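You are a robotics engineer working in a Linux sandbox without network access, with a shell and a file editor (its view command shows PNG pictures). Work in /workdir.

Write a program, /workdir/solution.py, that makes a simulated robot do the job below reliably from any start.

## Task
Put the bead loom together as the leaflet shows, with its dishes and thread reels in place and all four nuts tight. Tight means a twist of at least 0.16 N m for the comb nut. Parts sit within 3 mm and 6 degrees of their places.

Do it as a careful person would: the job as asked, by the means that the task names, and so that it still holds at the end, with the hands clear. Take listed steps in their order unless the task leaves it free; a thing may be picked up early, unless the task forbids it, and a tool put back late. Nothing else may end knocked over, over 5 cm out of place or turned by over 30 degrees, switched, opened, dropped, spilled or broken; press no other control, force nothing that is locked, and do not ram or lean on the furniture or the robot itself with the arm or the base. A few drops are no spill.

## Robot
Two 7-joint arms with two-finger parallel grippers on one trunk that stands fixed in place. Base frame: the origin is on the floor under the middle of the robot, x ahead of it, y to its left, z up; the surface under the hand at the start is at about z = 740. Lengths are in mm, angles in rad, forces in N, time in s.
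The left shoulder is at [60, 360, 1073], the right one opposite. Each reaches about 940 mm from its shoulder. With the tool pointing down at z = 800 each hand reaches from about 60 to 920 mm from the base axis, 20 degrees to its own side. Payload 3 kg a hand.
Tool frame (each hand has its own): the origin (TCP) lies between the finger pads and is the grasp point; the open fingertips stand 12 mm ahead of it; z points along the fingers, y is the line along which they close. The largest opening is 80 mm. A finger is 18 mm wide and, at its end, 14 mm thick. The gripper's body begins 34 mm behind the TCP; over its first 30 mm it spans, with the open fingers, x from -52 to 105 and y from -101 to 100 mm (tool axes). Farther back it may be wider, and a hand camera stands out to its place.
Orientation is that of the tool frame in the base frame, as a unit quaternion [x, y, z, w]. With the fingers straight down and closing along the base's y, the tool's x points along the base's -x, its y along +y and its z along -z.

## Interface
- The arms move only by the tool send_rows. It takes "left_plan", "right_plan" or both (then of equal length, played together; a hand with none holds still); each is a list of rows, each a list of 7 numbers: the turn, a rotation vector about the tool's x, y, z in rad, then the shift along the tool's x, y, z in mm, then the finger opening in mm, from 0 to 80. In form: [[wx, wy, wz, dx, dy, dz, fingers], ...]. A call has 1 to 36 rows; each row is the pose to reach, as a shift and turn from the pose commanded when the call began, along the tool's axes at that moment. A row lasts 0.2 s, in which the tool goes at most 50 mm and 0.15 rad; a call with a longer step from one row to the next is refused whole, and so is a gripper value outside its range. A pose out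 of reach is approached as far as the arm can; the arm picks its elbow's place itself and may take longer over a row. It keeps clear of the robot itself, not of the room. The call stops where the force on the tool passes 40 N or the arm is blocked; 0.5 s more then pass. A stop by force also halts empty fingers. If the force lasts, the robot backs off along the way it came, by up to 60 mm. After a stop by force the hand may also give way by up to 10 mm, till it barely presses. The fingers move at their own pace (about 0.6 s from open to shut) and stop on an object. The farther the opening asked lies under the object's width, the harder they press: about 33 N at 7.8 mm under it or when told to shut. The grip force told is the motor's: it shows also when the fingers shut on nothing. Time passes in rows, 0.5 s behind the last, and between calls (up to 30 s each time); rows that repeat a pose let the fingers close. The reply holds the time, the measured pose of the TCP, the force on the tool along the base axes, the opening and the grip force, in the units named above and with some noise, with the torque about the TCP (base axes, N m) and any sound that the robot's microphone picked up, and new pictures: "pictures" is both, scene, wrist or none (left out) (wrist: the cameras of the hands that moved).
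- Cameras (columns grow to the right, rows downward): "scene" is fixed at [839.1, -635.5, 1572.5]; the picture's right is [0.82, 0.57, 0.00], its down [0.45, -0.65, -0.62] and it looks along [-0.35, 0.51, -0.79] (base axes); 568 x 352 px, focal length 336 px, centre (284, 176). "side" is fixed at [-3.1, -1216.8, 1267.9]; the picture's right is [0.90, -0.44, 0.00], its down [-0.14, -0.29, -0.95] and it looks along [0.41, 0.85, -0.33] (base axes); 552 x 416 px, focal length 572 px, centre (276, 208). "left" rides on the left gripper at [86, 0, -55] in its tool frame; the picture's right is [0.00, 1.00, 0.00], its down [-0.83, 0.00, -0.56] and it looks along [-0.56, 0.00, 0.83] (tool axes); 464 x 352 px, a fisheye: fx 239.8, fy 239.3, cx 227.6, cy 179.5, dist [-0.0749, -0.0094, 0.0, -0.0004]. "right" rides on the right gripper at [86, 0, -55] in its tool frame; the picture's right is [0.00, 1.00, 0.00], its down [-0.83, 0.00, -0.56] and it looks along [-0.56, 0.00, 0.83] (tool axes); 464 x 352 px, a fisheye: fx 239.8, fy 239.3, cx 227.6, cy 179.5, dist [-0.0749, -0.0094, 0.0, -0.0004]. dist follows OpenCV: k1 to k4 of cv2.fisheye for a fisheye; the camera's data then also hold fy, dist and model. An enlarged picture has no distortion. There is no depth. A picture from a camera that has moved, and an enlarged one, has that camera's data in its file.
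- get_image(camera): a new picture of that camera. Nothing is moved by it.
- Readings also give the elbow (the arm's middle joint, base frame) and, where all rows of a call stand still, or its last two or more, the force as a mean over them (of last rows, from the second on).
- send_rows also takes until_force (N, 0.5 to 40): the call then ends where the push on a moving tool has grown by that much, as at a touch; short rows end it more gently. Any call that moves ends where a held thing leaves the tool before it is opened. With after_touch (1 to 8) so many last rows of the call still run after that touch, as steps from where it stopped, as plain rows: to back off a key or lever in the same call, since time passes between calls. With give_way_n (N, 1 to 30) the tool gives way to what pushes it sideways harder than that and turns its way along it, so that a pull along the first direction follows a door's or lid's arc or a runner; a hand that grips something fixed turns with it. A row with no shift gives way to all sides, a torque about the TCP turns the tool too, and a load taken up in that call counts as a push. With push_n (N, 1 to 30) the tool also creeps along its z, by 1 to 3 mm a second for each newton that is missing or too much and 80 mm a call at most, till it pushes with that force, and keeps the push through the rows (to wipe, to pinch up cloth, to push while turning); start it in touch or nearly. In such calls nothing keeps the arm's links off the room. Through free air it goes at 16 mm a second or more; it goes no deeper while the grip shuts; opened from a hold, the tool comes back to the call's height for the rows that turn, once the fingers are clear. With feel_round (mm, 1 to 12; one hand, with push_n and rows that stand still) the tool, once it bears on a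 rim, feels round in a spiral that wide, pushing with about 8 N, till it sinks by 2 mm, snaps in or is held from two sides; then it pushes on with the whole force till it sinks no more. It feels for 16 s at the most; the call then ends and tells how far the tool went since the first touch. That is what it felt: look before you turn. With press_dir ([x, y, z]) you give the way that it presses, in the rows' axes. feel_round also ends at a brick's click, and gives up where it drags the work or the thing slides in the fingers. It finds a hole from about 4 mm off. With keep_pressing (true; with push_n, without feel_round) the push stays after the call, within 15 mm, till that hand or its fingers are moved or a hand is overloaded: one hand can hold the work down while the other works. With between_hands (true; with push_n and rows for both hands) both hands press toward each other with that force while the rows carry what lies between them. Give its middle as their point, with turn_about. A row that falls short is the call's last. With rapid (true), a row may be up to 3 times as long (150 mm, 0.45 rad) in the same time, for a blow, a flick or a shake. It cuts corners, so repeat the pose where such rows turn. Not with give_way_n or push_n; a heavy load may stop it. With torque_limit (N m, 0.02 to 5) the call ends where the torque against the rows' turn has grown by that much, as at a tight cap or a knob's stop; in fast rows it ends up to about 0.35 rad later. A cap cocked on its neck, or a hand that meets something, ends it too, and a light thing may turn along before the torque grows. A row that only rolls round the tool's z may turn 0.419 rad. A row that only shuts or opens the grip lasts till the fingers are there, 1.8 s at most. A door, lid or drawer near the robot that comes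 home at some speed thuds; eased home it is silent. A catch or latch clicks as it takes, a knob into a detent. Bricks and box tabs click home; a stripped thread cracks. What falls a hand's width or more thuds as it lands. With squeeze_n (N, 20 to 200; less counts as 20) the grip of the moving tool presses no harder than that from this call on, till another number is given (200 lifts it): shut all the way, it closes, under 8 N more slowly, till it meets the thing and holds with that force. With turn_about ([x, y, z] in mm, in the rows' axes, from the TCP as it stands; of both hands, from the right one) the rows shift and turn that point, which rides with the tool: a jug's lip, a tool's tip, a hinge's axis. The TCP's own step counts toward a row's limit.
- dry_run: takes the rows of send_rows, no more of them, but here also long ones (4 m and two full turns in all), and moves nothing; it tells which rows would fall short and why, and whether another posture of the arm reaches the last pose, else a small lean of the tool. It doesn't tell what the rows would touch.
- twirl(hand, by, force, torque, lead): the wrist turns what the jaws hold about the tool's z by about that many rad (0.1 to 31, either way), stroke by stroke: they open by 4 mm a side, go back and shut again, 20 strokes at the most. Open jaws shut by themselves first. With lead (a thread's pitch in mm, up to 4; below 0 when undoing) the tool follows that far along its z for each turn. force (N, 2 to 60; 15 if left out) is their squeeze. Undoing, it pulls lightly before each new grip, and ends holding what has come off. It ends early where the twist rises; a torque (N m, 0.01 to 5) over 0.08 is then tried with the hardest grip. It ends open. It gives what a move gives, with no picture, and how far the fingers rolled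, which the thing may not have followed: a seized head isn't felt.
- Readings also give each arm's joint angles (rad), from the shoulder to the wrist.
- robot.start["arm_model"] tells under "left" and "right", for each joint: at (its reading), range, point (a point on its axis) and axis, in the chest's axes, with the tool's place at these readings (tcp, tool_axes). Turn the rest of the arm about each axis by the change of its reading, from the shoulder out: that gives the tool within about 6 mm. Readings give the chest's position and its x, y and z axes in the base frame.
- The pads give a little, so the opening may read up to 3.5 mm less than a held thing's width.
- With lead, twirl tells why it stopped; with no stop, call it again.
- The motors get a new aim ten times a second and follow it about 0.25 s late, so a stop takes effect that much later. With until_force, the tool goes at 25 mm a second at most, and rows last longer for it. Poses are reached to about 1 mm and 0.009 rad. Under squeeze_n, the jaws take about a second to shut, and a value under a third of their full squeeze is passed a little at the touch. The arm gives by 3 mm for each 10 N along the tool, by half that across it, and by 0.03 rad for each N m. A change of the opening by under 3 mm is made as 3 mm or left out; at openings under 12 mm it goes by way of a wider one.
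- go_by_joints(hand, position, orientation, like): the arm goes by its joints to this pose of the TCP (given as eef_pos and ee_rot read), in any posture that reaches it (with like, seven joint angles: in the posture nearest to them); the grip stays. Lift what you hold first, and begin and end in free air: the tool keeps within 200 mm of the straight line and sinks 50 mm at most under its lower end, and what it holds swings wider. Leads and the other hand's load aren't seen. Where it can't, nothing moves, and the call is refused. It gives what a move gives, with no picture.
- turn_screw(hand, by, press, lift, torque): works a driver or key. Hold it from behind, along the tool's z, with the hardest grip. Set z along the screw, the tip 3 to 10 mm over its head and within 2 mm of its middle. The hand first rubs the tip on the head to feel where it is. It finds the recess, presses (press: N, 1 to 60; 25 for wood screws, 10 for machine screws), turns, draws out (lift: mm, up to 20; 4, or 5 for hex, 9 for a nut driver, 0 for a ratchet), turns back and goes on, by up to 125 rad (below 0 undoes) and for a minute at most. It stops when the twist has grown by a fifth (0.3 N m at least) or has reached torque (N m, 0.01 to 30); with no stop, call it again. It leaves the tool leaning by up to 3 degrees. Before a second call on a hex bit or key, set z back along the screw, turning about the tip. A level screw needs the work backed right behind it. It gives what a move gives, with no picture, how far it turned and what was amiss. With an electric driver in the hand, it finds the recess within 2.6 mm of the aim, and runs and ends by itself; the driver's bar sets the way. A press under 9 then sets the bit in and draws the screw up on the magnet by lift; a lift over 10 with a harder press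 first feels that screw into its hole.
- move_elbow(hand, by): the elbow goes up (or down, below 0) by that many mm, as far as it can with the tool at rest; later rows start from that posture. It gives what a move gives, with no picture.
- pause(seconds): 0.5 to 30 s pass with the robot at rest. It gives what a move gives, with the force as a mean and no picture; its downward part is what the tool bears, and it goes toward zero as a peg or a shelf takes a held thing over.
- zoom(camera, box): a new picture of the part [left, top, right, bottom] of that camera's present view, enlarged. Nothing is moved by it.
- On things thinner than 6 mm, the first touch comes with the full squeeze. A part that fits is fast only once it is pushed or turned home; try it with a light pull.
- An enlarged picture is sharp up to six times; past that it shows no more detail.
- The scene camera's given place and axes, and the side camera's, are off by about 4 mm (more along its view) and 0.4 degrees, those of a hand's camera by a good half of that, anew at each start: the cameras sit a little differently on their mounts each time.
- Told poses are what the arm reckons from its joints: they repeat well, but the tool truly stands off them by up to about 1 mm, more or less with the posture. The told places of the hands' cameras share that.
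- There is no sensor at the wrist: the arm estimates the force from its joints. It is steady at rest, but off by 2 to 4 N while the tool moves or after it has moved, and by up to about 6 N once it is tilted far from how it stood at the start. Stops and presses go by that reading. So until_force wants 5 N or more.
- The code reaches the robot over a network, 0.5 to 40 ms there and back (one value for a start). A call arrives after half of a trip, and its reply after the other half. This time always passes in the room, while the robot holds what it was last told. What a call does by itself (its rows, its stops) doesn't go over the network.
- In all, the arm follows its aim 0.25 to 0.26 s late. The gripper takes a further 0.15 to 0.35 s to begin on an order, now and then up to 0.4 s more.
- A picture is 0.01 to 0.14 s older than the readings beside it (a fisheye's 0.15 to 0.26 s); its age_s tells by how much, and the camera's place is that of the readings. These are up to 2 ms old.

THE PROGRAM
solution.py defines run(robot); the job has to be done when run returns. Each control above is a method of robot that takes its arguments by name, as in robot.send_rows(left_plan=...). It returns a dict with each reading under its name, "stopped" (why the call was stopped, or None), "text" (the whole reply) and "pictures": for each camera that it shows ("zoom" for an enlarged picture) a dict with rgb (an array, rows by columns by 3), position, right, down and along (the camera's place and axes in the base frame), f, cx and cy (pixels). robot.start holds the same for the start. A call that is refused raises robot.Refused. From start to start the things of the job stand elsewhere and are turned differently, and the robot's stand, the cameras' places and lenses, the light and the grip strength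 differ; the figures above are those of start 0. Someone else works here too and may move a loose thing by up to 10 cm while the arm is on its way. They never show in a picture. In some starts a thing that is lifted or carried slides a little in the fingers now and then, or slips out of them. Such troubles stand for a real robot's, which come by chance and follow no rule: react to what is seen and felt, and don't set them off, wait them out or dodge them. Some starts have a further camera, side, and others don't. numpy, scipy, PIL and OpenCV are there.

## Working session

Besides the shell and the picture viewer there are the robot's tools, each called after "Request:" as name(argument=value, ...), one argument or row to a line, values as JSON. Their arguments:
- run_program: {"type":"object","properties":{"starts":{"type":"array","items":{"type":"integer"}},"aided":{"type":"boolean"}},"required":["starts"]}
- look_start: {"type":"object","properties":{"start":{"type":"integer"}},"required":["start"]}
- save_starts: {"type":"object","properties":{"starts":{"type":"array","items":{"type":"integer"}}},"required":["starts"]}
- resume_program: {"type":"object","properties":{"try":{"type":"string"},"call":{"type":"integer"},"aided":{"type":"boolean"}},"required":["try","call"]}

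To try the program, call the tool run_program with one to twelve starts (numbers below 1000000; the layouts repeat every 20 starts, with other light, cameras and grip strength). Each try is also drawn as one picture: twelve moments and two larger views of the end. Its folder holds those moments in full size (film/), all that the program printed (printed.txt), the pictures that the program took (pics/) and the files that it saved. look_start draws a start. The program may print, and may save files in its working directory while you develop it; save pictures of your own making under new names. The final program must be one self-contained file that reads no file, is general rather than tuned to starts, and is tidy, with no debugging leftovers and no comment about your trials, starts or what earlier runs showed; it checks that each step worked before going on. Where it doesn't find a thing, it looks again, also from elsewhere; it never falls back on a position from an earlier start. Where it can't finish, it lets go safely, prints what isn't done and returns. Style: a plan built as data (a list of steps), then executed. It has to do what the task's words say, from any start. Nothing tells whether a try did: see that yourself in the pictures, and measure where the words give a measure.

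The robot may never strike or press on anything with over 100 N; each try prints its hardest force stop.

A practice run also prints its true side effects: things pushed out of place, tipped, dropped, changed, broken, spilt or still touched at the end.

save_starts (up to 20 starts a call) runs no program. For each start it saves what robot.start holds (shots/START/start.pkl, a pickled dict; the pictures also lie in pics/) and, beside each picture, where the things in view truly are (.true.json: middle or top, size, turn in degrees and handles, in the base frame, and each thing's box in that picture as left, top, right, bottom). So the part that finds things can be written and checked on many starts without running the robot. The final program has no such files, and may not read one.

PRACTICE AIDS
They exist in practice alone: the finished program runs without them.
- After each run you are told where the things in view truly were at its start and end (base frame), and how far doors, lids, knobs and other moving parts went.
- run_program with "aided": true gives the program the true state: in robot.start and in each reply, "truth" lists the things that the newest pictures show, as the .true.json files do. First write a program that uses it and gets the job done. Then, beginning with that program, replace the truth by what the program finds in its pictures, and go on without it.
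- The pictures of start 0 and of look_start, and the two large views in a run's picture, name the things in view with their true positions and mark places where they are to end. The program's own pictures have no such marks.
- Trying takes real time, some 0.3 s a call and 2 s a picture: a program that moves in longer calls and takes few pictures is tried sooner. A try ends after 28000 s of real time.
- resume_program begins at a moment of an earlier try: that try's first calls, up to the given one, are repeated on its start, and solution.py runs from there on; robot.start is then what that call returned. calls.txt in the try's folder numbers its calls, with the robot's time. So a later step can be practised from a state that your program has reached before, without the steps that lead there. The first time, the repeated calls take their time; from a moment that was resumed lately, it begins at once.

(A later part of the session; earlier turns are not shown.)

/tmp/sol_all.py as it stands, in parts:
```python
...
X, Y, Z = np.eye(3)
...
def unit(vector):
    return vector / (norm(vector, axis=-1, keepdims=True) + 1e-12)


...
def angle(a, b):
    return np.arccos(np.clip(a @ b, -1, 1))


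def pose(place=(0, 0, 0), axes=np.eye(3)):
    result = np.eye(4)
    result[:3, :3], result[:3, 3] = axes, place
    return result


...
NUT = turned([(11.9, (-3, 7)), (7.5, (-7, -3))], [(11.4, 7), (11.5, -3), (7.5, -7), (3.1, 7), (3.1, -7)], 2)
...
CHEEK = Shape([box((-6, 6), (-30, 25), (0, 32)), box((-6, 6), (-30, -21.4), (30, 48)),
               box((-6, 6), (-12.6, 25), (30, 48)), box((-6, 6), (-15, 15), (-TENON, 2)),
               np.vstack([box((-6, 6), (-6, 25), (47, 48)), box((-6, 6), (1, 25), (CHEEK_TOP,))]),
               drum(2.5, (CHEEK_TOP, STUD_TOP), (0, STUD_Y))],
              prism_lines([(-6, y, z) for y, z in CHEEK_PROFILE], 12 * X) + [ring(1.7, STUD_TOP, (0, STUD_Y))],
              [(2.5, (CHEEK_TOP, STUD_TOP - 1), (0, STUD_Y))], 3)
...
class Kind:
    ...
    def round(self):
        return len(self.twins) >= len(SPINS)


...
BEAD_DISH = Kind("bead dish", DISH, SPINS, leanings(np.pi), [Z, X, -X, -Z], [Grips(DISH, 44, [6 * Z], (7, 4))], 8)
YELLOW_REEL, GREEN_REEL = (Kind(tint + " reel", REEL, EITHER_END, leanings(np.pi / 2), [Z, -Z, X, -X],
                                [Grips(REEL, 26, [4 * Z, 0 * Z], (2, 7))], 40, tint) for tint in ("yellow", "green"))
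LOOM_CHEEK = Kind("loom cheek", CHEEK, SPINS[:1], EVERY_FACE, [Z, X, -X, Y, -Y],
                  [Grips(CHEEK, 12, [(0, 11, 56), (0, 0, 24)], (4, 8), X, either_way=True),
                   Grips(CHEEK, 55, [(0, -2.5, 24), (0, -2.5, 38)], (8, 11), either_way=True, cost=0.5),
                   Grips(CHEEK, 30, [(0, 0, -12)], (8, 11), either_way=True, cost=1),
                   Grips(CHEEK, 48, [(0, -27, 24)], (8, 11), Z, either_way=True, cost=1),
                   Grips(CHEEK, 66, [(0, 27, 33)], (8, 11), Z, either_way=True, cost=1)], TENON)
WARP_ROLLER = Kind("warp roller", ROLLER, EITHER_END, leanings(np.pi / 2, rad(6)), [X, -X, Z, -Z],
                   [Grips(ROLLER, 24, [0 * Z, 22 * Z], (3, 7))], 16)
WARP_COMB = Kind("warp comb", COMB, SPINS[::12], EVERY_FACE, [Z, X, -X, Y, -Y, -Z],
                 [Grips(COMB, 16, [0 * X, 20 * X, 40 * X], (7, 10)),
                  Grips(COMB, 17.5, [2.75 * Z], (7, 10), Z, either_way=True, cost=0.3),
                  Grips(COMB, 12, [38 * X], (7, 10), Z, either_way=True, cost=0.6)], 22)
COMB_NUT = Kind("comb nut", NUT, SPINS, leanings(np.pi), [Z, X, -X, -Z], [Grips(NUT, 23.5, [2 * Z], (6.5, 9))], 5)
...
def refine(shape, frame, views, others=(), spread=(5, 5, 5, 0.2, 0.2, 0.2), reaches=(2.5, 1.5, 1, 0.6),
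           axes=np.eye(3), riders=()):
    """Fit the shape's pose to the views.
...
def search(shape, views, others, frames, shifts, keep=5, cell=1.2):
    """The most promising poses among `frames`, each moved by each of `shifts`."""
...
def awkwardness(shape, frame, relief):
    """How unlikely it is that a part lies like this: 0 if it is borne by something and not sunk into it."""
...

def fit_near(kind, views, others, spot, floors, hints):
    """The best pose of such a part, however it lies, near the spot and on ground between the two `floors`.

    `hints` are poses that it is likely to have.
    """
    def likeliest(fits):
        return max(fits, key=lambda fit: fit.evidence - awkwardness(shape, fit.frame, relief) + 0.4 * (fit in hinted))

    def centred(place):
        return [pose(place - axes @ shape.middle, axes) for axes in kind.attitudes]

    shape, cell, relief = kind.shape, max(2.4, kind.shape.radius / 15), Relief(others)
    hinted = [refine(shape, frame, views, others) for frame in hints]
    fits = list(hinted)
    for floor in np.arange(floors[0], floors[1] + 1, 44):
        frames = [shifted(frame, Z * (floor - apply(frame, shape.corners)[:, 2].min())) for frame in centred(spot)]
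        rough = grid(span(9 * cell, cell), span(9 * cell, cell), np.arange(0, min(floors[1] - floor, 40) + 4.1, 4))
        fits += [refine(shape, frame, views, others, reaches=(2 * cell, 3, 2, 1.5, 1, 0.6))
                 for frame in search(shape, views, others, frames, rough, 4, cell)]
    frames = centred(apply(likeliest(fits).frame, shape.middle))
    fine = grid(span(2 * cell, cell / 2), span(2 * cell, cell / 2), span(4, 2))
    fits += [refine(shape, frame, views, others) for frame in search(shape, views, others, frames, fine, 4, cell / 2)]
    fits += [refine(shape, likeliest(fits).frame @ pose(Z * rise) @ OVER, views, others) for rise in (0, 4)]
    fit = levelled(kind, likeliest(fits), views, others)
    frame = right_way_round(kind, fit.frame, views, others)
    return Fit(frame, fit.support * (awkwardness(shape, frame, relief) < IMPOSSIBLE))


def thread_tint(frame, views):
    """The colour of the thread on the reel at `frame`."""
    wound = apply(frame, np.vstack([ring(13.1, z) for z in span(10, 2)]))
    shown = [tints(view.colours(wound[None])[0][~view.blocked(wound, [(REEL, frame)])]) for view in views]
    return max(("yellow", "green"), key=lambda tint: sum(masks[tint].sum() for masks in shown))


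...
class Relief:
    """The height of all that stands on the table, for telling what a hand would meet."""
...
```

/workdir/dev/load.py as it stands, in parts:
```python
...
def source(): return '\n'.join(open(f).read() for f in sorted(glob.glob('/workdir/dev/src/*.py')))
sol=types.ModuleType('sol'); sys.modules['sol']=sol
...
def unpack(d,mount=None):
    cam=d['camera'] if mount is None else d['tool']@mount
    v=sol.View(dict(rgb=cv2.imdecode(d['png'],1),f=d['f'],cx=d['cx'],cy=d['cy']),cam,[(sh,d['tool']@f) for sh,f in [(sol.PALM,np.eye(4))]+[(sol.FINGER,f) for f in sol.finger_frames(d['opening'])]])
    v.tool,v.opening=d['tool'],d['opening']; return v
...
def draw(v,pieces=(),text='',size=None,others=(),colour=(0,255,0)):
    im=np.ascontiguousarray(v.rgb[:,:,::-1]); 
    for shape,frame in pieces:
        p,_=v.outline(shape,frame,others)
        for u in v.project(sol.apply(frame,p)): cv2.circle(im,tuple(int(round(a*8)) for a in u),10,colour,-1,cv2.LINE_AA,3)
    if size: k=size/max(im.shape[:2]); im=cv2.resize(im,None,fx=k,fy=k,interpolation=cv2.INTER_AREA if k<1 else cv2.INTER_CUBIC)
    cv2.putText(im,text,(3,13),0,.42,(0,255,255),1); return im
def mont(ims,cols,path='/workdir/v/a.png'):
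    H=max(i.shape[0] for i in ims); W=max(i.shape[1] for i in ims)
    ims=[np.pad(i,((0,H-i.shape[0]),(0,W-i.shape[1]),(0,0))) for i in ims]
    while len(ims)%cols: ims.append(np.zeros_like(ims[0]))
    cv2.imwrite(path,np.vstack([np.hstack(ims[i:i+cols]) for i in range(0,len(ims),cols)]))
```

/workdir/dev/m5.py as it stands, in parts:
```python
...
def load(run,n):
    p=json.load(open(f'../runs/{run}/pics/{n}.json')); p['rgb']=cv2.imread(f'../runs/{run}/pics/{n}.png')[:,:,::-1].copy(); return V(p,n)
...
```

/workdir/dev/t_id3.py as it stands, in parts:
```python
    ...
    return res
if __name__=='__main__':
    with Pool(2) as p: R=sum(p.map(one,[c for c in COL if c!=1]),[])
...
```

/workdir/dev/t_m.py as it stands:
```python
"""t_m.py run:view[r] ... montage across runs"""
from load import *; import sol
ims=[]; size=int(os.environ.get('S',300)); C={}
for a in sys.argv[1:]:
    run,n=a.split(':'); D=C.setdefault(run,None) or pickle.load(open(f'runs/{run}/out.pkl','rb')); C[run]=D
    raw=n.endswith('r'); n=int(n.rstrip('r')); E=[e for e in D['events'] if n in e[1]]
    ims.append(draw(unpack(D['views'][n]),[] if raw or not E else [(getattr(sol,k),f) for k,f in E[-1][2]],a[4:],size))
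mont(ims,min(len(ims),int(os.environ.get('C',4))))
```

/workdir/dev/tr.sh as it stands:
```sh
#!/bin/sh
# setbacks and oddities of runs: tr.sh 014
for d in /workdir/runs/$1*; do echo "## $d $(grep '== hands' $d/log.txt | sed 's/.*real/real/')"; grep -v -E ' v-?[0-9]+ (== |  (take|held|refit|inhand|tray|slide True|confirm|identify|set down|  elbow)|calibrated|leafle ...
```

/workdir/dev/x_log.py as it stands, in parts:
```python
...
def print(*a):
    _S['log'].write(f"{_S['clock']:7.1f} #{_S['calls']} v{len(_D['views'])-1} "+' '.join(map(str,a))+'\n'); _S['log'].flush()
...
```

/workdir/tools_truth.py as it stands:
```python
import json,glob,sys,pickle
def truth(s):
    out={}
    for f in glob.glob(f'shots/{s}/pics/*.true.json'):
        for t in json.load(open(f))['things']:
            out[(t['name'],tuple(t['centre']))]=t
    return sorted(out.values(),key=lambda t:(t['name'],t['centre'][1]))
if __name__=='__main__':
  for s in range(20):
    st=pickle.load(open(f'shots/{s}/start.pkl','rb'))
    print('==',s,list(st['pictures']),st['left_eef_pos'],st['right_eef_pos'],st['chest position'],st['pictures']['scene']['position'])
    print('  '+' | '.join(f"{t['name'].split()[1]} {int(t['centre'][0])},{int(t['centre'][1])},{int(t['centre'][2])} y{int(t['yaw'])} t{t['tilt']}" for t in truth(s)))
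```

```bash
cd /workdir; dev/tr.sh 018 170 | grep -v twirl; for s in 110 111 112 113 115 116 117 118 119; do echo -n "$s:$(grep "'torque': 0.18" runs/018_start$s/log.txt | grep -c "rose to the torque") "; done
```

```text
## /workdir/runs/018_start110 real 2796 cpu 135
  314.1 #215 v42 right dish: the bead dish has to be looked for
 1696.1 #793 v130 The loom is put together.
## /workdir/runs/018_start111 real 2866 cpu 139
  428.7 #307 v59 yellow reel on the left pin: the yellow reel has to be looked for
  627.5 #467 v85   slide False [ 1.25  0.13 13.76] F [0.3 0.7 0.3] calls 7
  627.5 #467 v85 far right cheek: the loom cheek did not go in
 1730.1 #866 v141 The loom is put together.
## /workdir/runs/018_start112 real 3235 cpu 220
  682.5 #569 v120     send_rows {} stopped in row 1 (left hand): the held thing left the tool; the commanded pose is now the measured one {}
  682.5 #569 v120 left dish: the left arm did not get where it should: stopped in row 1 (left hand): the held thing left the tool; the commanded pose is now the measured 
  819.3 #679 v139 green reel on the right pin: the green reel is no longer in the fingers
  932.0 #758 v151 nuts out of the loom's way: the comb nut has to be looked for
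 1195.1 #979 v187   slide False [ 0.36 -0.19 12.62] F [ 0.7 -1.7 -0.3] calls 7
 1195.1 #979 v187 left comb: the warp comb did not go in
 2162.3 #1263 v223 The loom is put together.
## /workdir/runs/018_start113 real 2636 cpu 121
 1607.9 #760 v122 The loom is put together.
## /workdir/runs/018_start114 real 625 cpu 108
  554.3 #493 v105 Not done: find the loose parts; left dish; right dish; yellow reel on the left pin; green reel on the right pin; nuts out of the loom's way; far left ch
## /workdir/runs/018_start115 real 2738 cpu 115
  408.5 #315 v56 nuts out of the loom's way: the comb nut has to be looked for
  740.0 #596 v100     send_rows {} stopped in row 8 (left hand): the held thing left the tool; the commanded pose is now the measured one {}
  740.0 #596 v100 far left nut on its stud: the left arm did not get where it should: stopped in row 8 (left hand): the held thing left the tool; the commanded pose is no
 1455.3 #779 v124     dry: left hand would fall short: row 2, 3 (row 2: the arm would meet the other arm; short by 6.0 mm and 0.07 rad; no clear posture reaches the last 
 1455.3 #779 v124 near right nut on its stud: the left hand does not get over the comb nut
 1696.1 #840 v131 The loom is put together.
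## /workdir/runs/018_start116 real 2621 cpu 121
  212.7 #166 v36 left dish: the bead dish has to be looked for
  941.0 #653 v110     send_rows {} stopped in row 11 (left hand): the held thing left the tool; the commanded pose is now the measured one {}
  941.0 #653 v110 near left nut on its stud: the left arm did not get where it should: stopped in row 11 (left hand): the held thing left the tool; the commanded pose is 
 1639.4 #846 v136 The loom is put together.
(+1 repeats)
## /workdir/runs/018_start117 real 2822 cpu 122
  419.1 #332 v63   slide False [-0.01  0.05 14.25] F [ 1.8  2.5 -1.5] calls 7
  419.1 #332 v63 near left cheek: the loom cheek did not go in
  448.3 #344 v65     send_rows {'push_n': 8, 'feel_round': 2, 'press_dir': [-0.015547746945086469, -0.0014023536368303604, 0.9998781430600473]}  {'the left tool went sinc
  448.3 #344 v65   slide False [ 0.97 -0.75 11.59] F [0.3 0.7 6.5] calls 5
  448.3 #344 v65 near left cheek: the loom cheek did not go in
  482.5 #363 v68     send_rows {'push_n': 8, 'feel_round': 2, 'press_dir': [0.04099903911626693, 0.0014718219095489413, 0.9991581018696738]}  {'the left tool went since t
  482.5 #363 v68   slide False [ 0.13 -0.32 13.01] F [0.  1.6 8.9] calls 8
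  482.5 #363 v68 near left cheek: the loom cheek did not go in
  497.6 #369 v68 near left cheek: the loom cheek has to be looked for
 1677.1 #842 v133 The loom is put together.
## /workdir/runs/018_start118 real 2862 cpu 121
  406.8 #301 v51 green reel on the right pin: the green reel has to be looked for
  761.4 #593 v97   slide False [ 0.01 -0.99 15.96] F [-1.1 -0.1  1.8] calls 5
  761.4 #593 v97 right comb: the warp comb did not go in
 1705.2 #832 v128 The loom is put together.
## /workdir/runs/018_start119 real 2825 cpu 118
 1654.8 #784 v123 The loom is put together.
110:4 111:4 112:4 113:4 115:4 116:4 117:4 118:4 119:4 
```

```bash
cd /workdir/dev; OMP_NUM_THREADS=1 S=380 C=4 python t_m.py 018_start114:27r 018_start114:28r 018_start114:83r 018_start114:85r 018_start114:27 018_start114:28 018_start114:83 018_start114:85; ls -la ../v/a.png v/a.png 2>/dev/null; cat /workdir/dev/src/30_vision.py
```

```text
-rw-r--r-- 1 agent agent 1516495 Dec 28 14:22 ../v/a.png
# -------------------------------------------------------------------- vision

def camera_pose(picture):
    axes = np.array([picture["right"], picture["down"], picture["along"]], float).T
    return pose(picture["position"], Rotation.from_matrix(axes).as_matrix())


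class View:
    """A picture, its camera's pose, and the (shape, pose) pairs that stand in its way."""

    def __init__(self, picture, camera=None, blockers=()):
        self.rgb, self.blockers = picture["rgb"], list(blockers)
        self.camera = camera_pose(picture) if camera is None else camera
        self.focal, self.centre = picture["f"], np.array([picture["cx"], picture["cy"]]) - 0.5
        self.fisheye = picture["dist"] if picture.get("model") == "fisheye" else None
        self.size = np.array(self.rgb.shape[1::-1])
        self.blurred = {}

    @property
    def eye(self):
        return self.camera[:3, 3]

    def pixels(self, local):
        if self.fisheye is None:
            return self.centre + self.focal * local[..., :2] / np.maximum(local[..., 2:], 1)
        off_axis = np.arctan2(norm(local[..., :2], axis=-1, keepdims=True), local[..., 2:])
        bent = off_axis * np.polyval([*self.fisheye[::-1], 1], np.minimum(off_axis, 1.3) ** 2)
        return self.centre + self.focal * bent * unit(local[..., :2])

    def project(self, points):
        return self.pixels(apply(invert(self.camera), points))

    def inside(self, pixels):
        return ((pixels > 3) & (pixels < self.size - 4)).all(-1)

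    def blocked(self, points, others=()):
        hidden = np.zeros(len(points), bool)
        for shape, frame in [*self.blockers, *others]:
            back = invert(frame)
            hidden |= shape.hides(apply(back, points), apply(back, self.eye))
        return hidden

    def smooth(self, level):
        """The picture blurred by 0.8 * 2 ** level pixels, on a scale that shade changes little."""
        if level not in self.blurred:
            blurred = cv2.GaussianBlur(self.rgb.astype(np.float32), (0, 0), 0.8 * 2 ** level)
            self.blurred[level] = 100 * np.log(blurred + 40)
        return self.blurred[level]

    def colours(self, points, image=None):
        pixels = self.project(points).astype(np.float32)
        return cv2.remap(self.rgb if image is None else image, pixels[..., 0], pixels[..., 1], cv2.INTER_LINEAR)

    def outline(self, shape, frame, others=()):
        """The shape's edges that this view shows when the shape is at `frame`."""
        points, tangents = shape.outline(apply(invert(frame), self.eye))
        world = apply(frame, points)
        seen = self.inside(self.project(world))
        seen[seen] = ~self.blocked(world[seen], others)
        return points[seen], tangents[seen]

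    def find_edges(self, local, tangents, reach):
        """Look across each expected edge (camera frame), up to `reach` mm, for the true one.

        Returns its pixels, its normals, the pixels per mm and how clear each edge is (0 to 1).
        """
        pixels = self.pixels(local)
        along = unit(self.pixels(local + 0.1 * tangents) - pixels)
        across = along[:, ::-1] * [-1, 1]
        scale = self.focal / local[:, 2]
        step = max(0.5, reach * scale.mean() / 14)
        level = int(np.clip(np.log2(step) + 0.7, 0, 3))
        offsets = np.arange(-16, 17) * step
        profile = 0
        for sideways in np.array([-2, -1, 0, 1, 2]) * 2 ** level:
            at = (pixels[:, None] + across[:, None] * offsets[:, None] + along[:, None] * sideways).astype(np.float32)
            profile += cv2.remap(self.smooth(level), at[..., 0], at[..., 1], cv2.INTER_LINEAR,
                                 borderMode=cv2.BORDER_REPLICATE) / 5
        slope = norm(profile[:, 2:] - profile[:, :-2], axis=2) * 2 ** level / (2 * step)
        peaks = slope[:, 1:-1] * (slope[:, 1:-1] >= np.maximum(slope[:, 2:], slope[:, :-2]))
        nearness = np.exp(-0.5 * (offsets[2:-2] / (0.6 * max(reach * scale.mean(), 2.5))) ** 2)
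        chosen = np.argmax(np.sqrt(np.minimum(peaks, 25)) * nearness, axis=1)
        before, top, after = (slope[np.arange(len(chosen)), chosen + i] for i in range(3))
        between = (after - before) / np.maximum(4 * top - 2 * (before + after), 1e-6)
        offset = offsets[chosen + 2] + step * np.clip(between, -0.5, 0.5)
        clarity = np.clip((peaks[np.arange(len(chosen)), chosen] - 1.2) / 2.8, 0, 1)
        return pixels + across * offset[:, None], across, scale, clarity

    def sharp_edges(self):
        """For each pixel on a sharp edge: its ray, scaled to fall by 1, and its doubled heading as a complex number."""
        gx, gy = (cv2.Sobel(self.smooth(0), cv2.CV_32F, i, 1 - i, scale=1.25) for i in (1, 0))
        v, u = np.nonzero(cv2.Canny(gx.astype(np.int16), gy.astype(np.int16), 40, 80, L2gradient=True))
        rays = np.c_[(np.c_[u, v] - self.centre) / self.focal, np.ones(len(u))] @ self.camera[:3, :3].T
        heading = ((gx[v, u] + 1j * gy[v, u]) ** 2).sum(1)
        return rays / np.maximum(-rays[:, 2:], 0.1), heading / (np.abs(heading) + 1e-6)

    def edge_maps(self, scale, cell):
        """For each of 8 directions, how clear an edge of it lies near each cell of `cell` mm."""
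        level = int(np.clip(np.log2(cell * scale / 2.5) + 0.5, 0, 3))
        gx, gy = (cv2.Sobel(self.smooth(level), cv2.CV_32F, i, 1 - i, scale=2 ** level / 8) for i in (1, 0))
        xx, yy, xy = (gx * gx).sum(2), (gy * gy).sum(2), (gx * gy).sum(2)
        clarity = np.clip((np.sqrt(xx + yy) - 1.2) / 6, 0, 1) ** 0.7
        heading = 0.5 * np.arctan2(2 * xy, xx - yy)
        wide = cv2.getStructuringElement(cv2.MORPH_ELLIPSE, (2 * int(0.7 * cell * scale) + 1,) * 2)
        maps = []
        for a in np.arange(8) * np.pi / 8:
            response = cv2.dilate((clarity * np.cos(heading - a) ** 12).astype(np.float32), wide)
            maps.append(cv2.GaussianBlur(response, (0, 0), 0.5 * cell * scale))
        return np.array(maps)


def adjust(sightings, values, spread, reaches):
    """Least-squares fit of parameters to the edges in pictures.

    A sighting is (view, shape, frame, others, placing); placing(parameters) is the shape's pose in the
    camera's frame, and frame is roughly its pose in the room, for telling what is hidden.  `spread`
    says how far each parameter is likely to be from zero.  Returns the parameters and, for each
    sighting, how well each of its edge points is borne out (0 to 1).
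    """
    values, trust = np.array(values, float), 1 / np.asarray(spread, float) ** 2
    outlines = [view.outline(shape, frame, others) for view, shape, frame, others, _ in sightings]
    used = [(s[0], s[4], *o) for s, o in zip(sightings, outlines) if len(o[0])]
    if not used:
        return values, [np.empty(0) for _ in sightings]

    def find(reach):
        frames = [placing(values) for _, placing, _, _ in used]
        return [view.find_edges(apply(frame, points), tangents @ frame[:3, :3].T, reach)
                for (view, _, points, tangents), frame in zip(used, frames)]

    def misses(trial, found):
        return np.concatenate([((view.pixels(apply(placing(trial), points)) - at) * across).sum(1) / scale
                               for (view, placing, points, _), (at, across, scale, _) in zip(used, found)])

    for reach in reaches:
        found = find(reach)
        grain = np.maximum(0.2, 0.7 / np.concatenate([f[2] for f in found]))
        clarity = np.concatenate([f[3] for f in found])
        miss = misses(values, found)
        slopes = np.stack([(misses(values + 1e-4 * e, found) - miss) / 1e-4 for e in np.eye(len(values))], axis=1)
        change = np.zeros(len(values))
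        for width in (0.8, 0.5, 0.3, 0.3):
            weight = clarity / (1 + ((miss + slopes @ change) / np.maximum(width * reach, grain)) ** 2) ** 2
            weight = weight / (2 * np.maximum(grain, 0.15 * reach)) ** 2
            change = -np.linalg.solve(slopes.T @ (slopes * weight[:, None]) + np.diag(trust),
                                      slopes.T @ (weight * miss) + trust * values)
        values += change
    found = find(0.8)
    grain = np.maximum(0.35, 0.9 / np.concatenate([f[2] for f in found]))
    support = np.concatenate([f[3] for f in found]) * np.exp(-0.5 * (misses(values, found) / grain) ** 2)
    return values, np.split(support, np.cumsum([len(o[0]) for o in outlines])[:-1])


@dataclass(eq=False)
class Fit:
    frame: np.ndarray
    support: np.ndarray

    @property
    def share(self):
        """The share of the expected edges that is really there."""
        return self.support.sum() / (len(self.support) + 6)

    @property
    def evidence(self):
        return (self.support - 0.4).sum() / np.sqrt(len(self.support) + 20)


def refine(shape, frame, views, others=(), spread=(5, 5, 5, 0.2, 0.2, 0.2), reaches=(2.5, 1.5, 1, 0.6),
           axes=np.eye(3), riders=()):
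    """Fit the shape's pose to the views.

    `spread` is the likely error along and about `axes`; `riders` are (shape, pose in its frame) pairs
    of things that are fixed to it.
    """
    def moved(change):
        return nudged(frame, np.r_[axes @ change[:3], axes @ change[3:]])

    change, pieces = np.zeros(6), [(shape, np.eye(4)), *riders]
    for some in filter(None, (reaches[:-2], reaches[-2:])):
        placed = [(piece, moved(change) @ at) for piece, at in pieces]
        sightings = [(view, *placed[i], [*others, *placed[:i], *placed[i + 1:]],
                      lambda c, back=invert(view.camera), at=at: back @ moved(c) @ at)
                     for view in views for i, (_, at) in enumerate(pieces)]
        change, support = adjust(sightings, change, spread, some)
    return Fit(moved(change), np.concatenate(support))


def best(fits):
    return max(fits, key=lambda fit: fit.evidence)


def search(shape, views, others, frames, shifts, keep=5, cell=1.2):
    """The most promising poses among `frames`, each moved by each of `shifts`."""
    middle = np.mean([frame[:3, 3] for frame in frames], axis=0)
    setups = []
    for view in views:
        maps = view.edge_maps(view.focal / apply(invert(view.camera), middle)[2], cell)
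        moves = (view.project(middle + shifts) - view.project(middle)).round().astype(int)
        pad = np.abs(moves).max() + 1
        maps = np.pad(maps, ((0, 0), (pad, pad), (pad, pad)), constant_values=0.3)
        setups.append((view, maps, pad, moves[:, 1] * maps.shape[2] + moves[:, 0]))
    ranked = []
    for frame in frames:
        total, count = np.zeros(len(shifts)), 20
        for view, maps, pad, moves in setups:
            points, tangents = view.outline(shape, frame, others)
            pixels = view.project(apply(frame, points))
            along = view.project(apply(frame, points + 0.1 * tangents)) - pixels
            heading = (np.arctan2(along[:, 0], -along[:, 1]) * 8 / np.pi).round().astype(int) % 8
            u, v = (pixels.round().astype(int) + pad).T
            cells = (heading * maps.shape[1] + v) * maps.shape[2] + u
            total += maps.ravel()[cells[:, None] + moves].sum(0) - 0.35 * len(cells)
            count += len(cells)
        ranked.append((total.max() / np.sqrt(count), shifted(frame, shifts[total.argmax()])))
    ranked.sort(key=lambda entry: -entry[0])
    return [frame for _, frame in ranked[:keep]]
```

View /workdir/v/a.png

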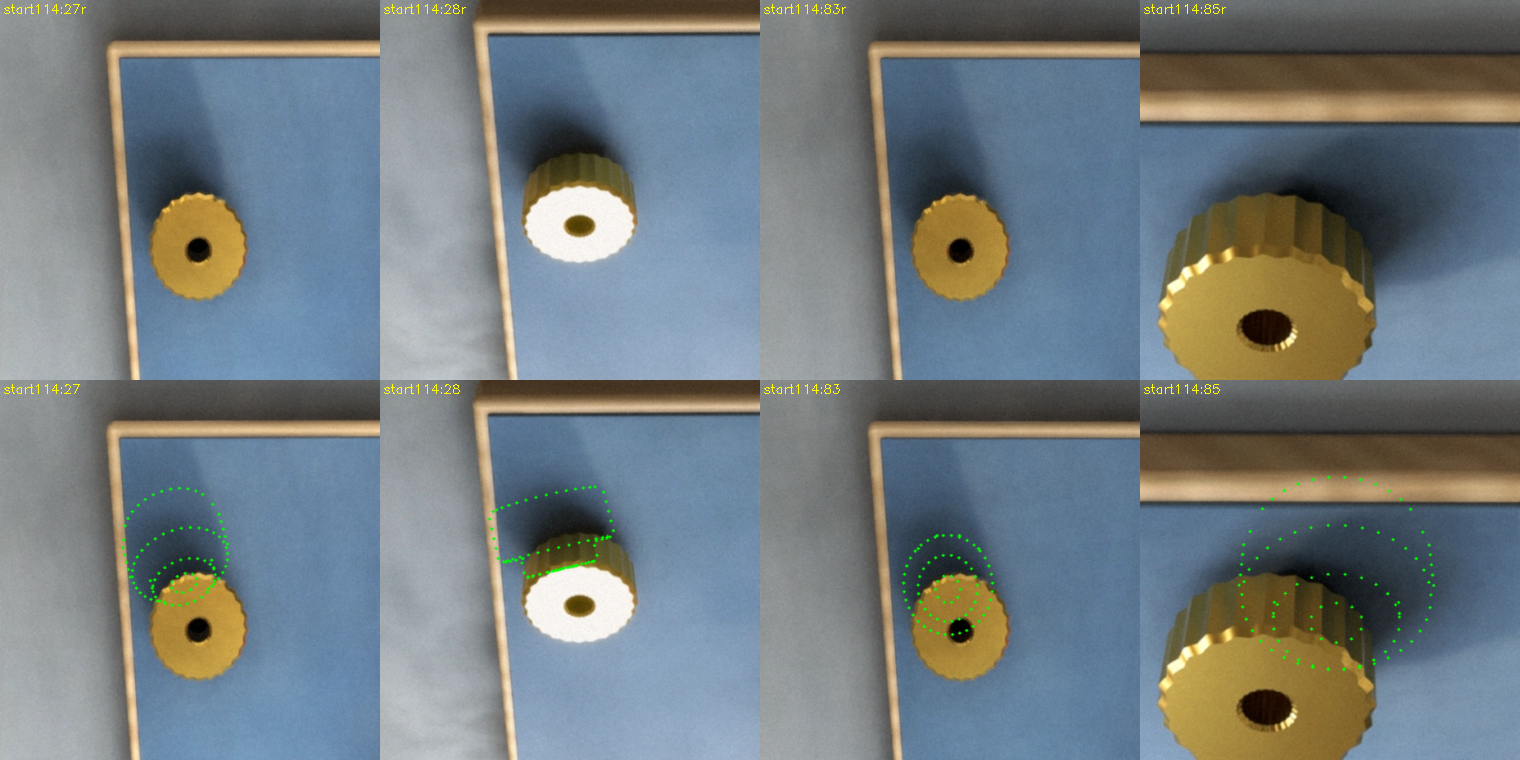

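```bash
cd /workdir/dev; cat t_id4.py; cat load.py; cat > t_d1.py <<'EOF'
from load import *; from sol import *
D=pickle.load(open('runs/018_start114/out.pkl','rb'))
for n in (28,44):
    I=D['views'][n]['ident']; views=[unpack(D['views'][i]) for i in range(n-I['n']+1,n+1)]
    others=[(getattr(sol,k),f) for k,f in I['others']]; print([k for k,f in I['others']],I['spot'],I['floors'])
    rel=Relief(others)
    f=refine(NUT,pose((436,-414,759)),views,others); print(f.frame[:3,3],f.share,f.evidence,awkwardness(NUT,f.frame,rel))
    f=fit_near(COMB_NUT,views,others,I['spot'],I['floors'],[]); print(f.frame[:3,3],f.share,f.evidence)
EOF
OMP_NUM_THREADS=1 python t_d1.py
```

```text
from t_id3 import *
for r in one(int(sys.argv[1])): print(r[:8])
"""exec all src files into a module named sol"""
import glob,types,sys,pickle,os
os.chdir('/workdir'); sys.path.insert(0,'/workdir')
def source(): return '\n'.join(open(f).read() for f in sorted(glob.glob('/workdir/dev/src/*.py')))
sol=types.ModuleType('sol'); sys.modules['sol']=sol
open('/tmp/sol_all.py','w').write(source())
exec(compile(source(),'/tmp/sol_all.py','exec'),sol.__dict__)
import numpy as np; np.set_printoptions(precision=2,suppress=True,linewidth=170)
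from tools_truth import truth
def start(s): return pickle.load(open(f'/workdir/shots/{s}/start.pkl','rb'))
def centre(s):
    return np.mean([t['centre'][:2] for t in truth(s) if 'roller' in t['name']],0)+[120,0]
import cv2
def unpack(d,mount=None):
    cam=d['camera'] if mount is None else d['tool']@mount
    v=sol.View(dict(rgb=cv2.imdecode(d['png'],1),f=d['f'],cx=d['cx'],cy=d['cy']),cam,[(sh,d['tool']@f) for sh,f in [(sol.PALM,np.eye(4))]+[(sol.FINGER,f) for f in sol.finger_frames(d['opening'])]])
    v.tool,v.opening=d['tool'],d['opening']; return v
COL=[0,1,3,4,6,8,10,11,12,13,15,17]
def col(s): return pickle.load(open(f'/workdir/runs/010_start{s}/out.pkl','rb'))
def draw(v,pieces=(),text='',size=None,others=(),colour=(0,255,0)):
    im=np.ascontiguousarray(v.rgb[:,:,::-1]); 
    for shape,frame in pieces:
        p,_=v.outline(shape,frame,others)
        for u in v.project(sol.apply(frame,p)): cv2.circle(im,tuple(int(round(a*8)) for a in u),10,colour,-1,cv2.LINE_AA,3)
    if size: k=size/max(im.shape[:2]); im=cv2.resize(im,None,fx=k,fy=k,interpolation=cv2.INTER_AREA if k<1 else cv2.INTER_CUBIC)
    cv2.putText(im,text,(3,13),0,.42,(0,255,255),1); return im
def mont(ims,cols,path='/workdir/v/a.png'):
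    H=max(i.shape[0] for i in ims); W=max(i.shape[1] for i in ims)
    ims=[np.pad(i,((0,H-i.shape[0]),(0,W-i.shape[1]),(0,0))) for i in ims]
    while len(ims)%cols: ims.append(np.zeros_like(ims[0]))
    cv2.imwrite(path,np.vstack([np.hstack(ims[i:i+cols]) for i in range(0,len(ims),cols)]))
['TRAY', 'ROLLER', 'COMB'] [ 433.   -415.22  764.  ] [np.float32(736.0), np.float32(752.0)]
[ 435.93 -413.91  758.97] 0.8266778626796678 4.970589663533228 0.0
[ 423.87 -418.85  751.75] 0.5247873550567176 1.581642082379462
['TRAY', 'CHEEK', 'ROLLER', 'COMB'] [ 437.   -415.22  764.  ] [np.float32(736.0), np.float32(752.0)]
[ 435.79 -414.21  759.19] 0.8133514522377514 4.82142344594152 0.0
[ 422.95 -420.    753.97] 0.44698443567180957 0.7462241053474276
```

```bash
cd /workdir/dev; cat > t_d2.py <<'EOF'
from load import *; from sol import *
import inspect as _i, time
from multiprocessing import Pool
src=source(); a=src.index('def fit_near'); b=src.index('def thread_tint'); A=src[a:b]
B=A.replace("np.arange(floors[0], floors[1] + 1, 44)","np.arange(floors[1], floors[0] - 1, -44)").replace("np.arange(0, min(floors[1] - floor, 40) + 4.1, 4)","np.arange(4, -min(floor - floors[0], 40) - 1, -4)")
C=B.replace("search(shape, views, others, frames, rough","search(shape, views, (), frames, rough")
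assert A!=B!=C
V=[]
for s in (A,B,C):
    g=dict(sol.__dict__); exec(s,g); V.append(g['fit_near'])
K={k.name:k for k in (BEAD_DISH,YELLOW_REEL,GREEN_REEL,COMB_NUT,LOOM_CHEEK,WARP_ROLLER,WARP_COMB)}
def one(run):
    D=pickle.load(open(f'runs/{run}/out.pkl','rb')); out=[]
    for n,v in enumerate(D['views']):
        I=v.get('ident')
        if not I: continue
        E=[e for e in D['events'] if e[0].startswith('id') and e[1][-1]==n]
        if len(I['kinds'])>1 and not(E and E[0][2]): continue
        kind=K[I['kinds'][0]] if len(I['kinds'])==1 else next(k for k in K.values() if k.shape is getattr(sol,E[0][2][0][0]))
        if len(I['kinds'])>1 and np.ptp(I['floors'])<5: continue
        views=[unpack(D['views'][i]) for i in range(n-I['n']+1,n+1)]; others=[(getattr(sol,k),f) for k,f in I['others']]
        hints=[I['guess'][1]] if I.get('guess') and I['n']==2 else []
        F=[f(kind,views,others,I['spot'],I['floors'],hints) for f in V]
        out.append((run,n,kind.name,[(f.share,f.evidence,f.frame) for f in F]))
        e=[f.evidence for f in F]
        if max(f.share for f in F)>0.58 and np.ptp(e)>0.5: print(run,n,kind.name,np.array(I['floors']),' | '.join(f'{f.share:.2f} {f.evidence:.1f} {f.frame[:3,3].round()} t{np.degrees(angle(f.frame[:3,2],Z)):.0f}' for f in F),flush=True)
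    return out
if __name__=='__main__':
    runs=sorted(os.path.basename(p) for p in glob.glob('runs/01[678]_*'))
    with Pool(2) as p: R=sum(p.map(one,runs,1),[])
    pickle.dump(R,open('/tmp/d2.pkl','wb')); print(len(R),'done')
EOF
OMP_NUM_THREADS=1 nohup python t_d2.py > /tmp/d2.txt 2>&1 &
cd /workdir; sed -n '/== find the loose/,/== right dish/p' runs/018_start112/log.txt | grep -v elbow | cut -c1-140 | head -50; sed -n '/== near left cheek/,/== far right/p' runs/018_start117/log.txt | cut -c1-230
```

```text
   49.6 #47 v10 == find the loose parts real 44 cpu 5
   84.7 #83 v18 leaflet [127.62 -21.75   0.  ] [-0.   -0.   -0.34]
   96.0 #91 v20   identify [547.41 157.01 764.  ] bead dish 0.81 [544.68 158.28 763.53] tilt 0 
  114.9 #102 v22   identify [487.41 -22.99 764.  ] bead dish 0.81 [482.79 -24.19 763.48] tilt 0 
  133.0 #113 v24   identify [427.41 365.01 752.  ] comb nut 0.76 [424.66 374.2  747.21] tilt 0 
  143.6 #121 v26   identify [427.41 113.01 752.  ] yellow reel 0.83 [428.57 112.22 756.57] tilt 180 
  157.6 #129 v28   identify [635.41 433.01 752.  ] green reel 0.86 [645.12 431.75 752.87] tilt 90 
  175.3 #137 v30   identify [743.41 205.01 752.  ] comb nut 0.75 [736.87 205.18 747.33] tilt 0 
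  190.0 #148 v32   identify [467.41 -86.99 764.  ] comb nut 0.50 [451.8  -88.66 761.62] tilt 90 
  204.8 #159 v34   identify [627.41 321.01 764.  ] comb nut 0.39 [616.29 334.84 765.  ] tilt 98 
  213.1 #167 v36   identify [443.41 293.01 752.  ] comb nut 0.41 [448.55 289.63 764.25] tilt 82 
  221.4 #175 v38   identify [503.41 161.01 764.  ] comb nut 0.31 [517.94 165.17 768.83] tilt 105 
  236.1 #186 v40   identify [ 723.41 -218.99  764.  ] comb nut 0.81 [ 720.95 -217.17  759.25] tilt 0 
  250.4 #197 v42   identify [447.41 229.01 764.  ] comb nut 0.51 [458.44 230.29 760.38] tilt 90 
  256.8 #201 v43   identify [458.44 230.29 760.38] comb nut 0.45 [456.13 230.34 762.04] tilt 90 
  267.9 #209 v45   identify [591.41 269.01 764.  ] comb nut 0.32 [595.95 278.54 764.27] tilt 101 
  320.2 #258 v55   identify [459.41 -86.99 764.  ] comb nut 0.36 [442.8  -87.88 757.65] tilt 90 
  335.5 #269 v57   identify [619.41 285.01 764.  ] comb nut 0.41 [596.96 276.41 763.66] tilt 88 
  344.0 #277 v59   identify [455.41 289.01 764.  ] comb nut 0.49 [475.61 280.79 767.99] tilt 86 
  352.3 #285 v61   identify [507.41 161.01 764.  ] comb nut 0.00 [536.83 167.99 754.84] tilt 28 
  366.7 #293 v63   identify [759.41 217.01 752.  ] comb nut 0.49 [737.06 205.39 751.31] tilt 180 
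  376.5 #301 v65   identify [451.41 233.01 764.  ] comb nut 0.52 [460.39 230.27 752.81] tilt 88 
  383.4 #305 v66   identify [460.39 230.27 752.81] comb nut 0.38 [459.33 230.34 756.47] tilt 87 
  428.9 #351 v76   identify [611.41  65.01 788.  ] comb nut 0.37 [624.07  81.08 776.04] tilt 90 
  443.4 #362 v78   identify [635.41  -2.99 788.  ] comb nut 0.29 [615.44  -5.95 785.92] tilt 49 
  458.5 #373 v80   identify [627.41 317.01 764.  ] comb nut 0.47 [604.59 335.39 764.12] tilt 100 
  472.4 #384 v82   identify [607.41 -86.99 788.  ] comb nut 0.45 [603.42 -87.09 781.3 ] tilt 96 
  486.2 #395 v84   identify [607.41 161.01 788.  ] comb nut 0.43 [601.86 163.02 779.21] tilt 81 
  494.8 #403 v86   identify [639.41  81.01 788.  ] comb nut 0.27 [617.37  77.77 785.49] tilt 42 
  542.5 #452 v96   identify [463.41 -90.99 764.  ] comb nut 0.49 [451.23 -89.11 763.08] tilt 92 
  557.4 #463 v98   identify [627.41 317.01 764.  ] comb nut 0.45 [606.58 320.89 764.67] tilt 80 
  565.5 #471 v100   identify [447.41 293.01 764.  ] comb nut 0.47 [468.68 294.46 773.03] tilt 84 
  573.9 #479 v102   identify [503.41 161.01 764.  ] comb nut 0.28 [517.9  165.05 769.  ] tilt 103 
  581.7 #487 v104   identify [447.41 229.01 764.  ] comb nut 0.50 [458.63 230.36 759.97] tilt 90 
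  587.8 #491 v105   identify [458.63 230.36 759.97] comb nut 0.38 [459.38 230.31 755.75] tilt 90 
  598.1 #499 v107   identify [591.41 269.01 764.  ] comb nut 0.41 [596.61 274.91 761.89] tilt 79 
  650.7 #548 v117   identify [463.41 -86.99 764.  ] comb nut 0.50 [451.12 -88.57 762.74] tilt 92 
  657.9 #552 v118   identify [451.12 -88.57 762.74] comb nut 0.81 [459.94 -89.26 759.43] tilt 1 
  657.9 #552 v118 == left dish real 739 cpu 150
  657.9 #552 v118   take bead dish left cost 0.28 lean 0 yaw -16 [544.68 158.28 763.53]
  675.2 #563 v120   refit [ 0.13 -0.   -0.25] [ 0.01 -0.    0.25] 0.87 0.91 
  681.9 #567 v120   held 42.3 [ 0.09 -0.   12.72]
  682.5 #569 v120     send_rows {} stopped in row 1 (left hand): the held thing left the tool; the commanded pose is now the measured one {}
  682.5 #569 v120 left dish: the left arm did not get where it should: stopped in row 1 (left hand): the held thing left the tool; the comma
  690.0 #578 v122   identify [544.49 158.15 764.  ] bead dish 0.77 [544.4  158.92 763.34] tilt 0 
  690.0 #578 v122   take bead dish left cost 0.28 lean 0 yaw -16 [544.4  158.92 763.34]
  699.3 #586 v124   refit [ 0.04 -0.1  -0.08] [-0.   -0.01  0.02] 0.86 0.92 
  706.0 #590 v124   held 42.0 [ 0.11 -0.   12.75]
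  709.7 #594 v125   inhand [-0.    0.05 -0.15] [-0.02 -0.06 -0.  ] 0.77 
  711.2 #596 v126   tray [-0.41  0.36  0.03] [-0.01  0.01  0.21] z 740.0 share 0.76
  391.7 #306 v59 == near left cheek real 528 cpu 72
  391.7 #306 v59   take loom cheek left cost 0.48 lean 0 yaw -90 [630.31 400.94 772.  ]
  398.9 #314 v61   refit [-0.54 -0.17  0.78] [0.03 0.   0.32] 0.78 0.75 
  405.8 #319 v61   held 12.0 [11.44  0.   59.79]
  408.8 #323 v62   inhand [-2.78 -0.2   1.69] [ 0.06 -1.12 -0.21] 0.77 
  410.6 #325 v63   tray [0.03 0.26 0.06] [-0.   -0.01  0.  ] z 740.6 share 0.73
  419.1 #332 v63   slide False [-0.01  0.05 14.25] F [ 1.8  2.5 -1.5] calls 7
  419.1 #332 v63 near left cheek: the loom cheek did not go in
  423.7 #337 v64   inhand [ 0.02 -0.07 -0.03] [ 0.04  0.04 -0.08] 0.76 
  425.4 #339 v65   tray [-0.3  -0.23 -0.02] [-0.    0.   -0.01] z 740.6 share 0.71
  448.3 #344 v65     send_rows {'push_n': 8, 'feel_round': 2, 'press_dir': [-0.015547746945086469, -0.0014023536368303604, 0.9998781430600473]}  {'the left tool went since the first touch': [0.2, -0.3, -2.3]}
  448.3 #344 v65   slide False [ 0.97 -0.75 11.59] F [0.3 0.7 6.5] calls 5
  448.3 #344 v65 near left cheek: the loom cheek did not go in
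  452.9 #349 v66   inhand [ 4.92 -0.03 -3.2 ] [ 0.04  3.55 -0.08] 0.74 
  455.7 #353 v67   inhand [ 0.04  0.   -0.05] [ 0.03  0.03 -0.03] 0.75 
  457.4 #355 v68   tray [ 0.11  0.51 -0.09] [-0.   -0.   -0.02] z 740.5 share 0.68
  482.5 #363 v68     send_rows {'push_n': 8, 'feel_round': 2, 'press_dir': [0.04099903911626693, 0.0014718219095489413, 0.9991581018696738]}  {'the left tool went since the first touch': [-0.3, -0.1, -2.3]}
  482.5 #363 v68   slide False [ 0.13 -0.32 13.01] F [0.  1.6 8.9] calls 8
  482.5 #363 v68 near left cheek: the loom cheek did not go in
  497.6 #369 v68   set down [455.68  82.58 768.14] tilt 0
  497.6 #369 v68 near left cheek: the loom cheek has to be looked for
  505.6 #377 v70   identify [455.58  85.03 764.  ] loom cheek 0.76 [457.39  96.1  768.25] tilt 1 
  505.6 #377 v70   take loom cheek right cost 0.53 lean 8 yaw 90 [457.39  96.1  768.25]
  525.5 #388 v72   refit [-1.07  0.52 -0.15] [-0.    0.66 -0.55] 0.89 0.88 
  535.2 #396 v72   held 12.0 [-4.11 -0.   61.04]
  538.0 #400 v73   inhand [-0.2   0.09 -0.26] [-0.03  0.09  0.02] 0.81 
  539.6 #402 v74   tray [-0.16  0.31  0.62] [ 0.04  0.02 -0.13] z 741.0 share 0.80
  548.5 #408 v74   slide True [ 0.58  0.58 -0.71] F [ 0.4 -0.2  3.1] calls 6
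  552.1 #412 v75   confirm [-0.18  0.55 -0.8 ] [0.01 0.07 0.13] 0.87 
  552.1 #412 v75 == far right cheek real 801 cpu 93
```

```bash
cd /workdir/dev; cat > t_d3.py <<'EOF'
from load import *; from sol import *
ims=[]
for run,n in (('017_start104',73),('018_start117',62)):
    D=pickle.load(open(f'runs/{run}/out.pkl','rb')); d=D['views'][n]; v=unpack(d); print(v.size)
    E=[e for e in D['events'] if n in e[1]][-1]; f=E[2][0][1]; b=d['before']
    closing=v.tool[:3,1]; down=unit(-Z-closing*(-Z@closing)); axes=np.c_[np.cross(closing,down),closing,down]
    k=refine(CHEEK,b,[v],(),(0.4,0.3,0.4,0.004,0.006,0.004),(1.5,1,0.6),axes); g=refine(CHEEK,f,[v],(),(0.4,0.3,0.4,0.004,0.006,0.004),(1.5,1,0.6),axes)
    print(k.share,k.evidence,g.share,g.evidence)
    ims+=[draw(v,[(CHEEK,k.frame)],'kept',520),draw(v,[(CHEEK,f)],'chosen',520)]
mont(ims,4)
EOF
OMP_NUM_THREADS=1 python t_d3.py; cat /tmp/d2.txt | cut -c1-200; grep -h inhand ../runs/01[78]_*/log.txt | awk '{s=$0; gsub(/[\[\]]/," ",s); split(s,a," "); if (a[5]^2+a[7]^2>1) print}' | cut -c1-100
```

```text
[464 464]
0.7145159622183972 3.6209150511844426 0.8228810457051857 4.799814228023617
[464 464]
0.6840230334468567 3.3135833852374965 0.7835324294126567 4.438342778766934
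  358.4 #276 v52   inhand [2.94 0.04 0.57] [-0.18 -0.7  -0.05] 0.76 
  270.9 #215 v42   inhand [-1.46 -0.02  4.85] [ 0.   -4.56 -0.  ] 0.81 
  522.3 #405 v73   inhand [-2.64  0.23  1.48] [-0.04 -1.05  0.13] 0.82 
 1158.7 #689 v115   inhand [-0.46  0.01  0.95] [-0.01  0.19 -0.  ] 0.82 
  858.8 #627 v112   inhand [ 0.64  0.05 -1.41] [0.   0.71 0.14] 0.81 
 1663.7 #900 v148   inhand [ 2.2  -0.06 -0.67] [0.01 6.82 0.  ] 0.81 
  617.1 #458 v84   inhand [-0.37 -0.07  1.21] [ 0.06  0.36 -0.1 ] 0.82 
 1183.8 #970 v186   inhand [-1.06  0.17  0.7 ] [-0.01 -1.7   0.16] 0.86 
 1199.8 #984 v188   inhand [ 0.87 -0.06 -0.87] [ 0.03 -5.28 -0.31] 0.80 
 1435.1 #808 v132   inhand [-1.37 -0.07 -0.52] [ 0.02  2.84 -0.01] 0.86 
  408.8 #323 v62   inhand [-2.78 -0.2   1.69] [ 0.06 -1.12 -0.21] 0.77 
  452.9 #349 v66   inhand [ 4.92 -0.03 -3.2 ] [ 0.04  3.55 -0.08] 0.74 
  642.3 #491 v88   inhand [ 0.36 -0.05 -1.2 ] [ 0.01  0.93 -0.13] 0.77 
  519.8 #392 v66   inhand [-0.41 -0.01  1.03] [ 0.03  0.06 -0.04] 0.83 
```

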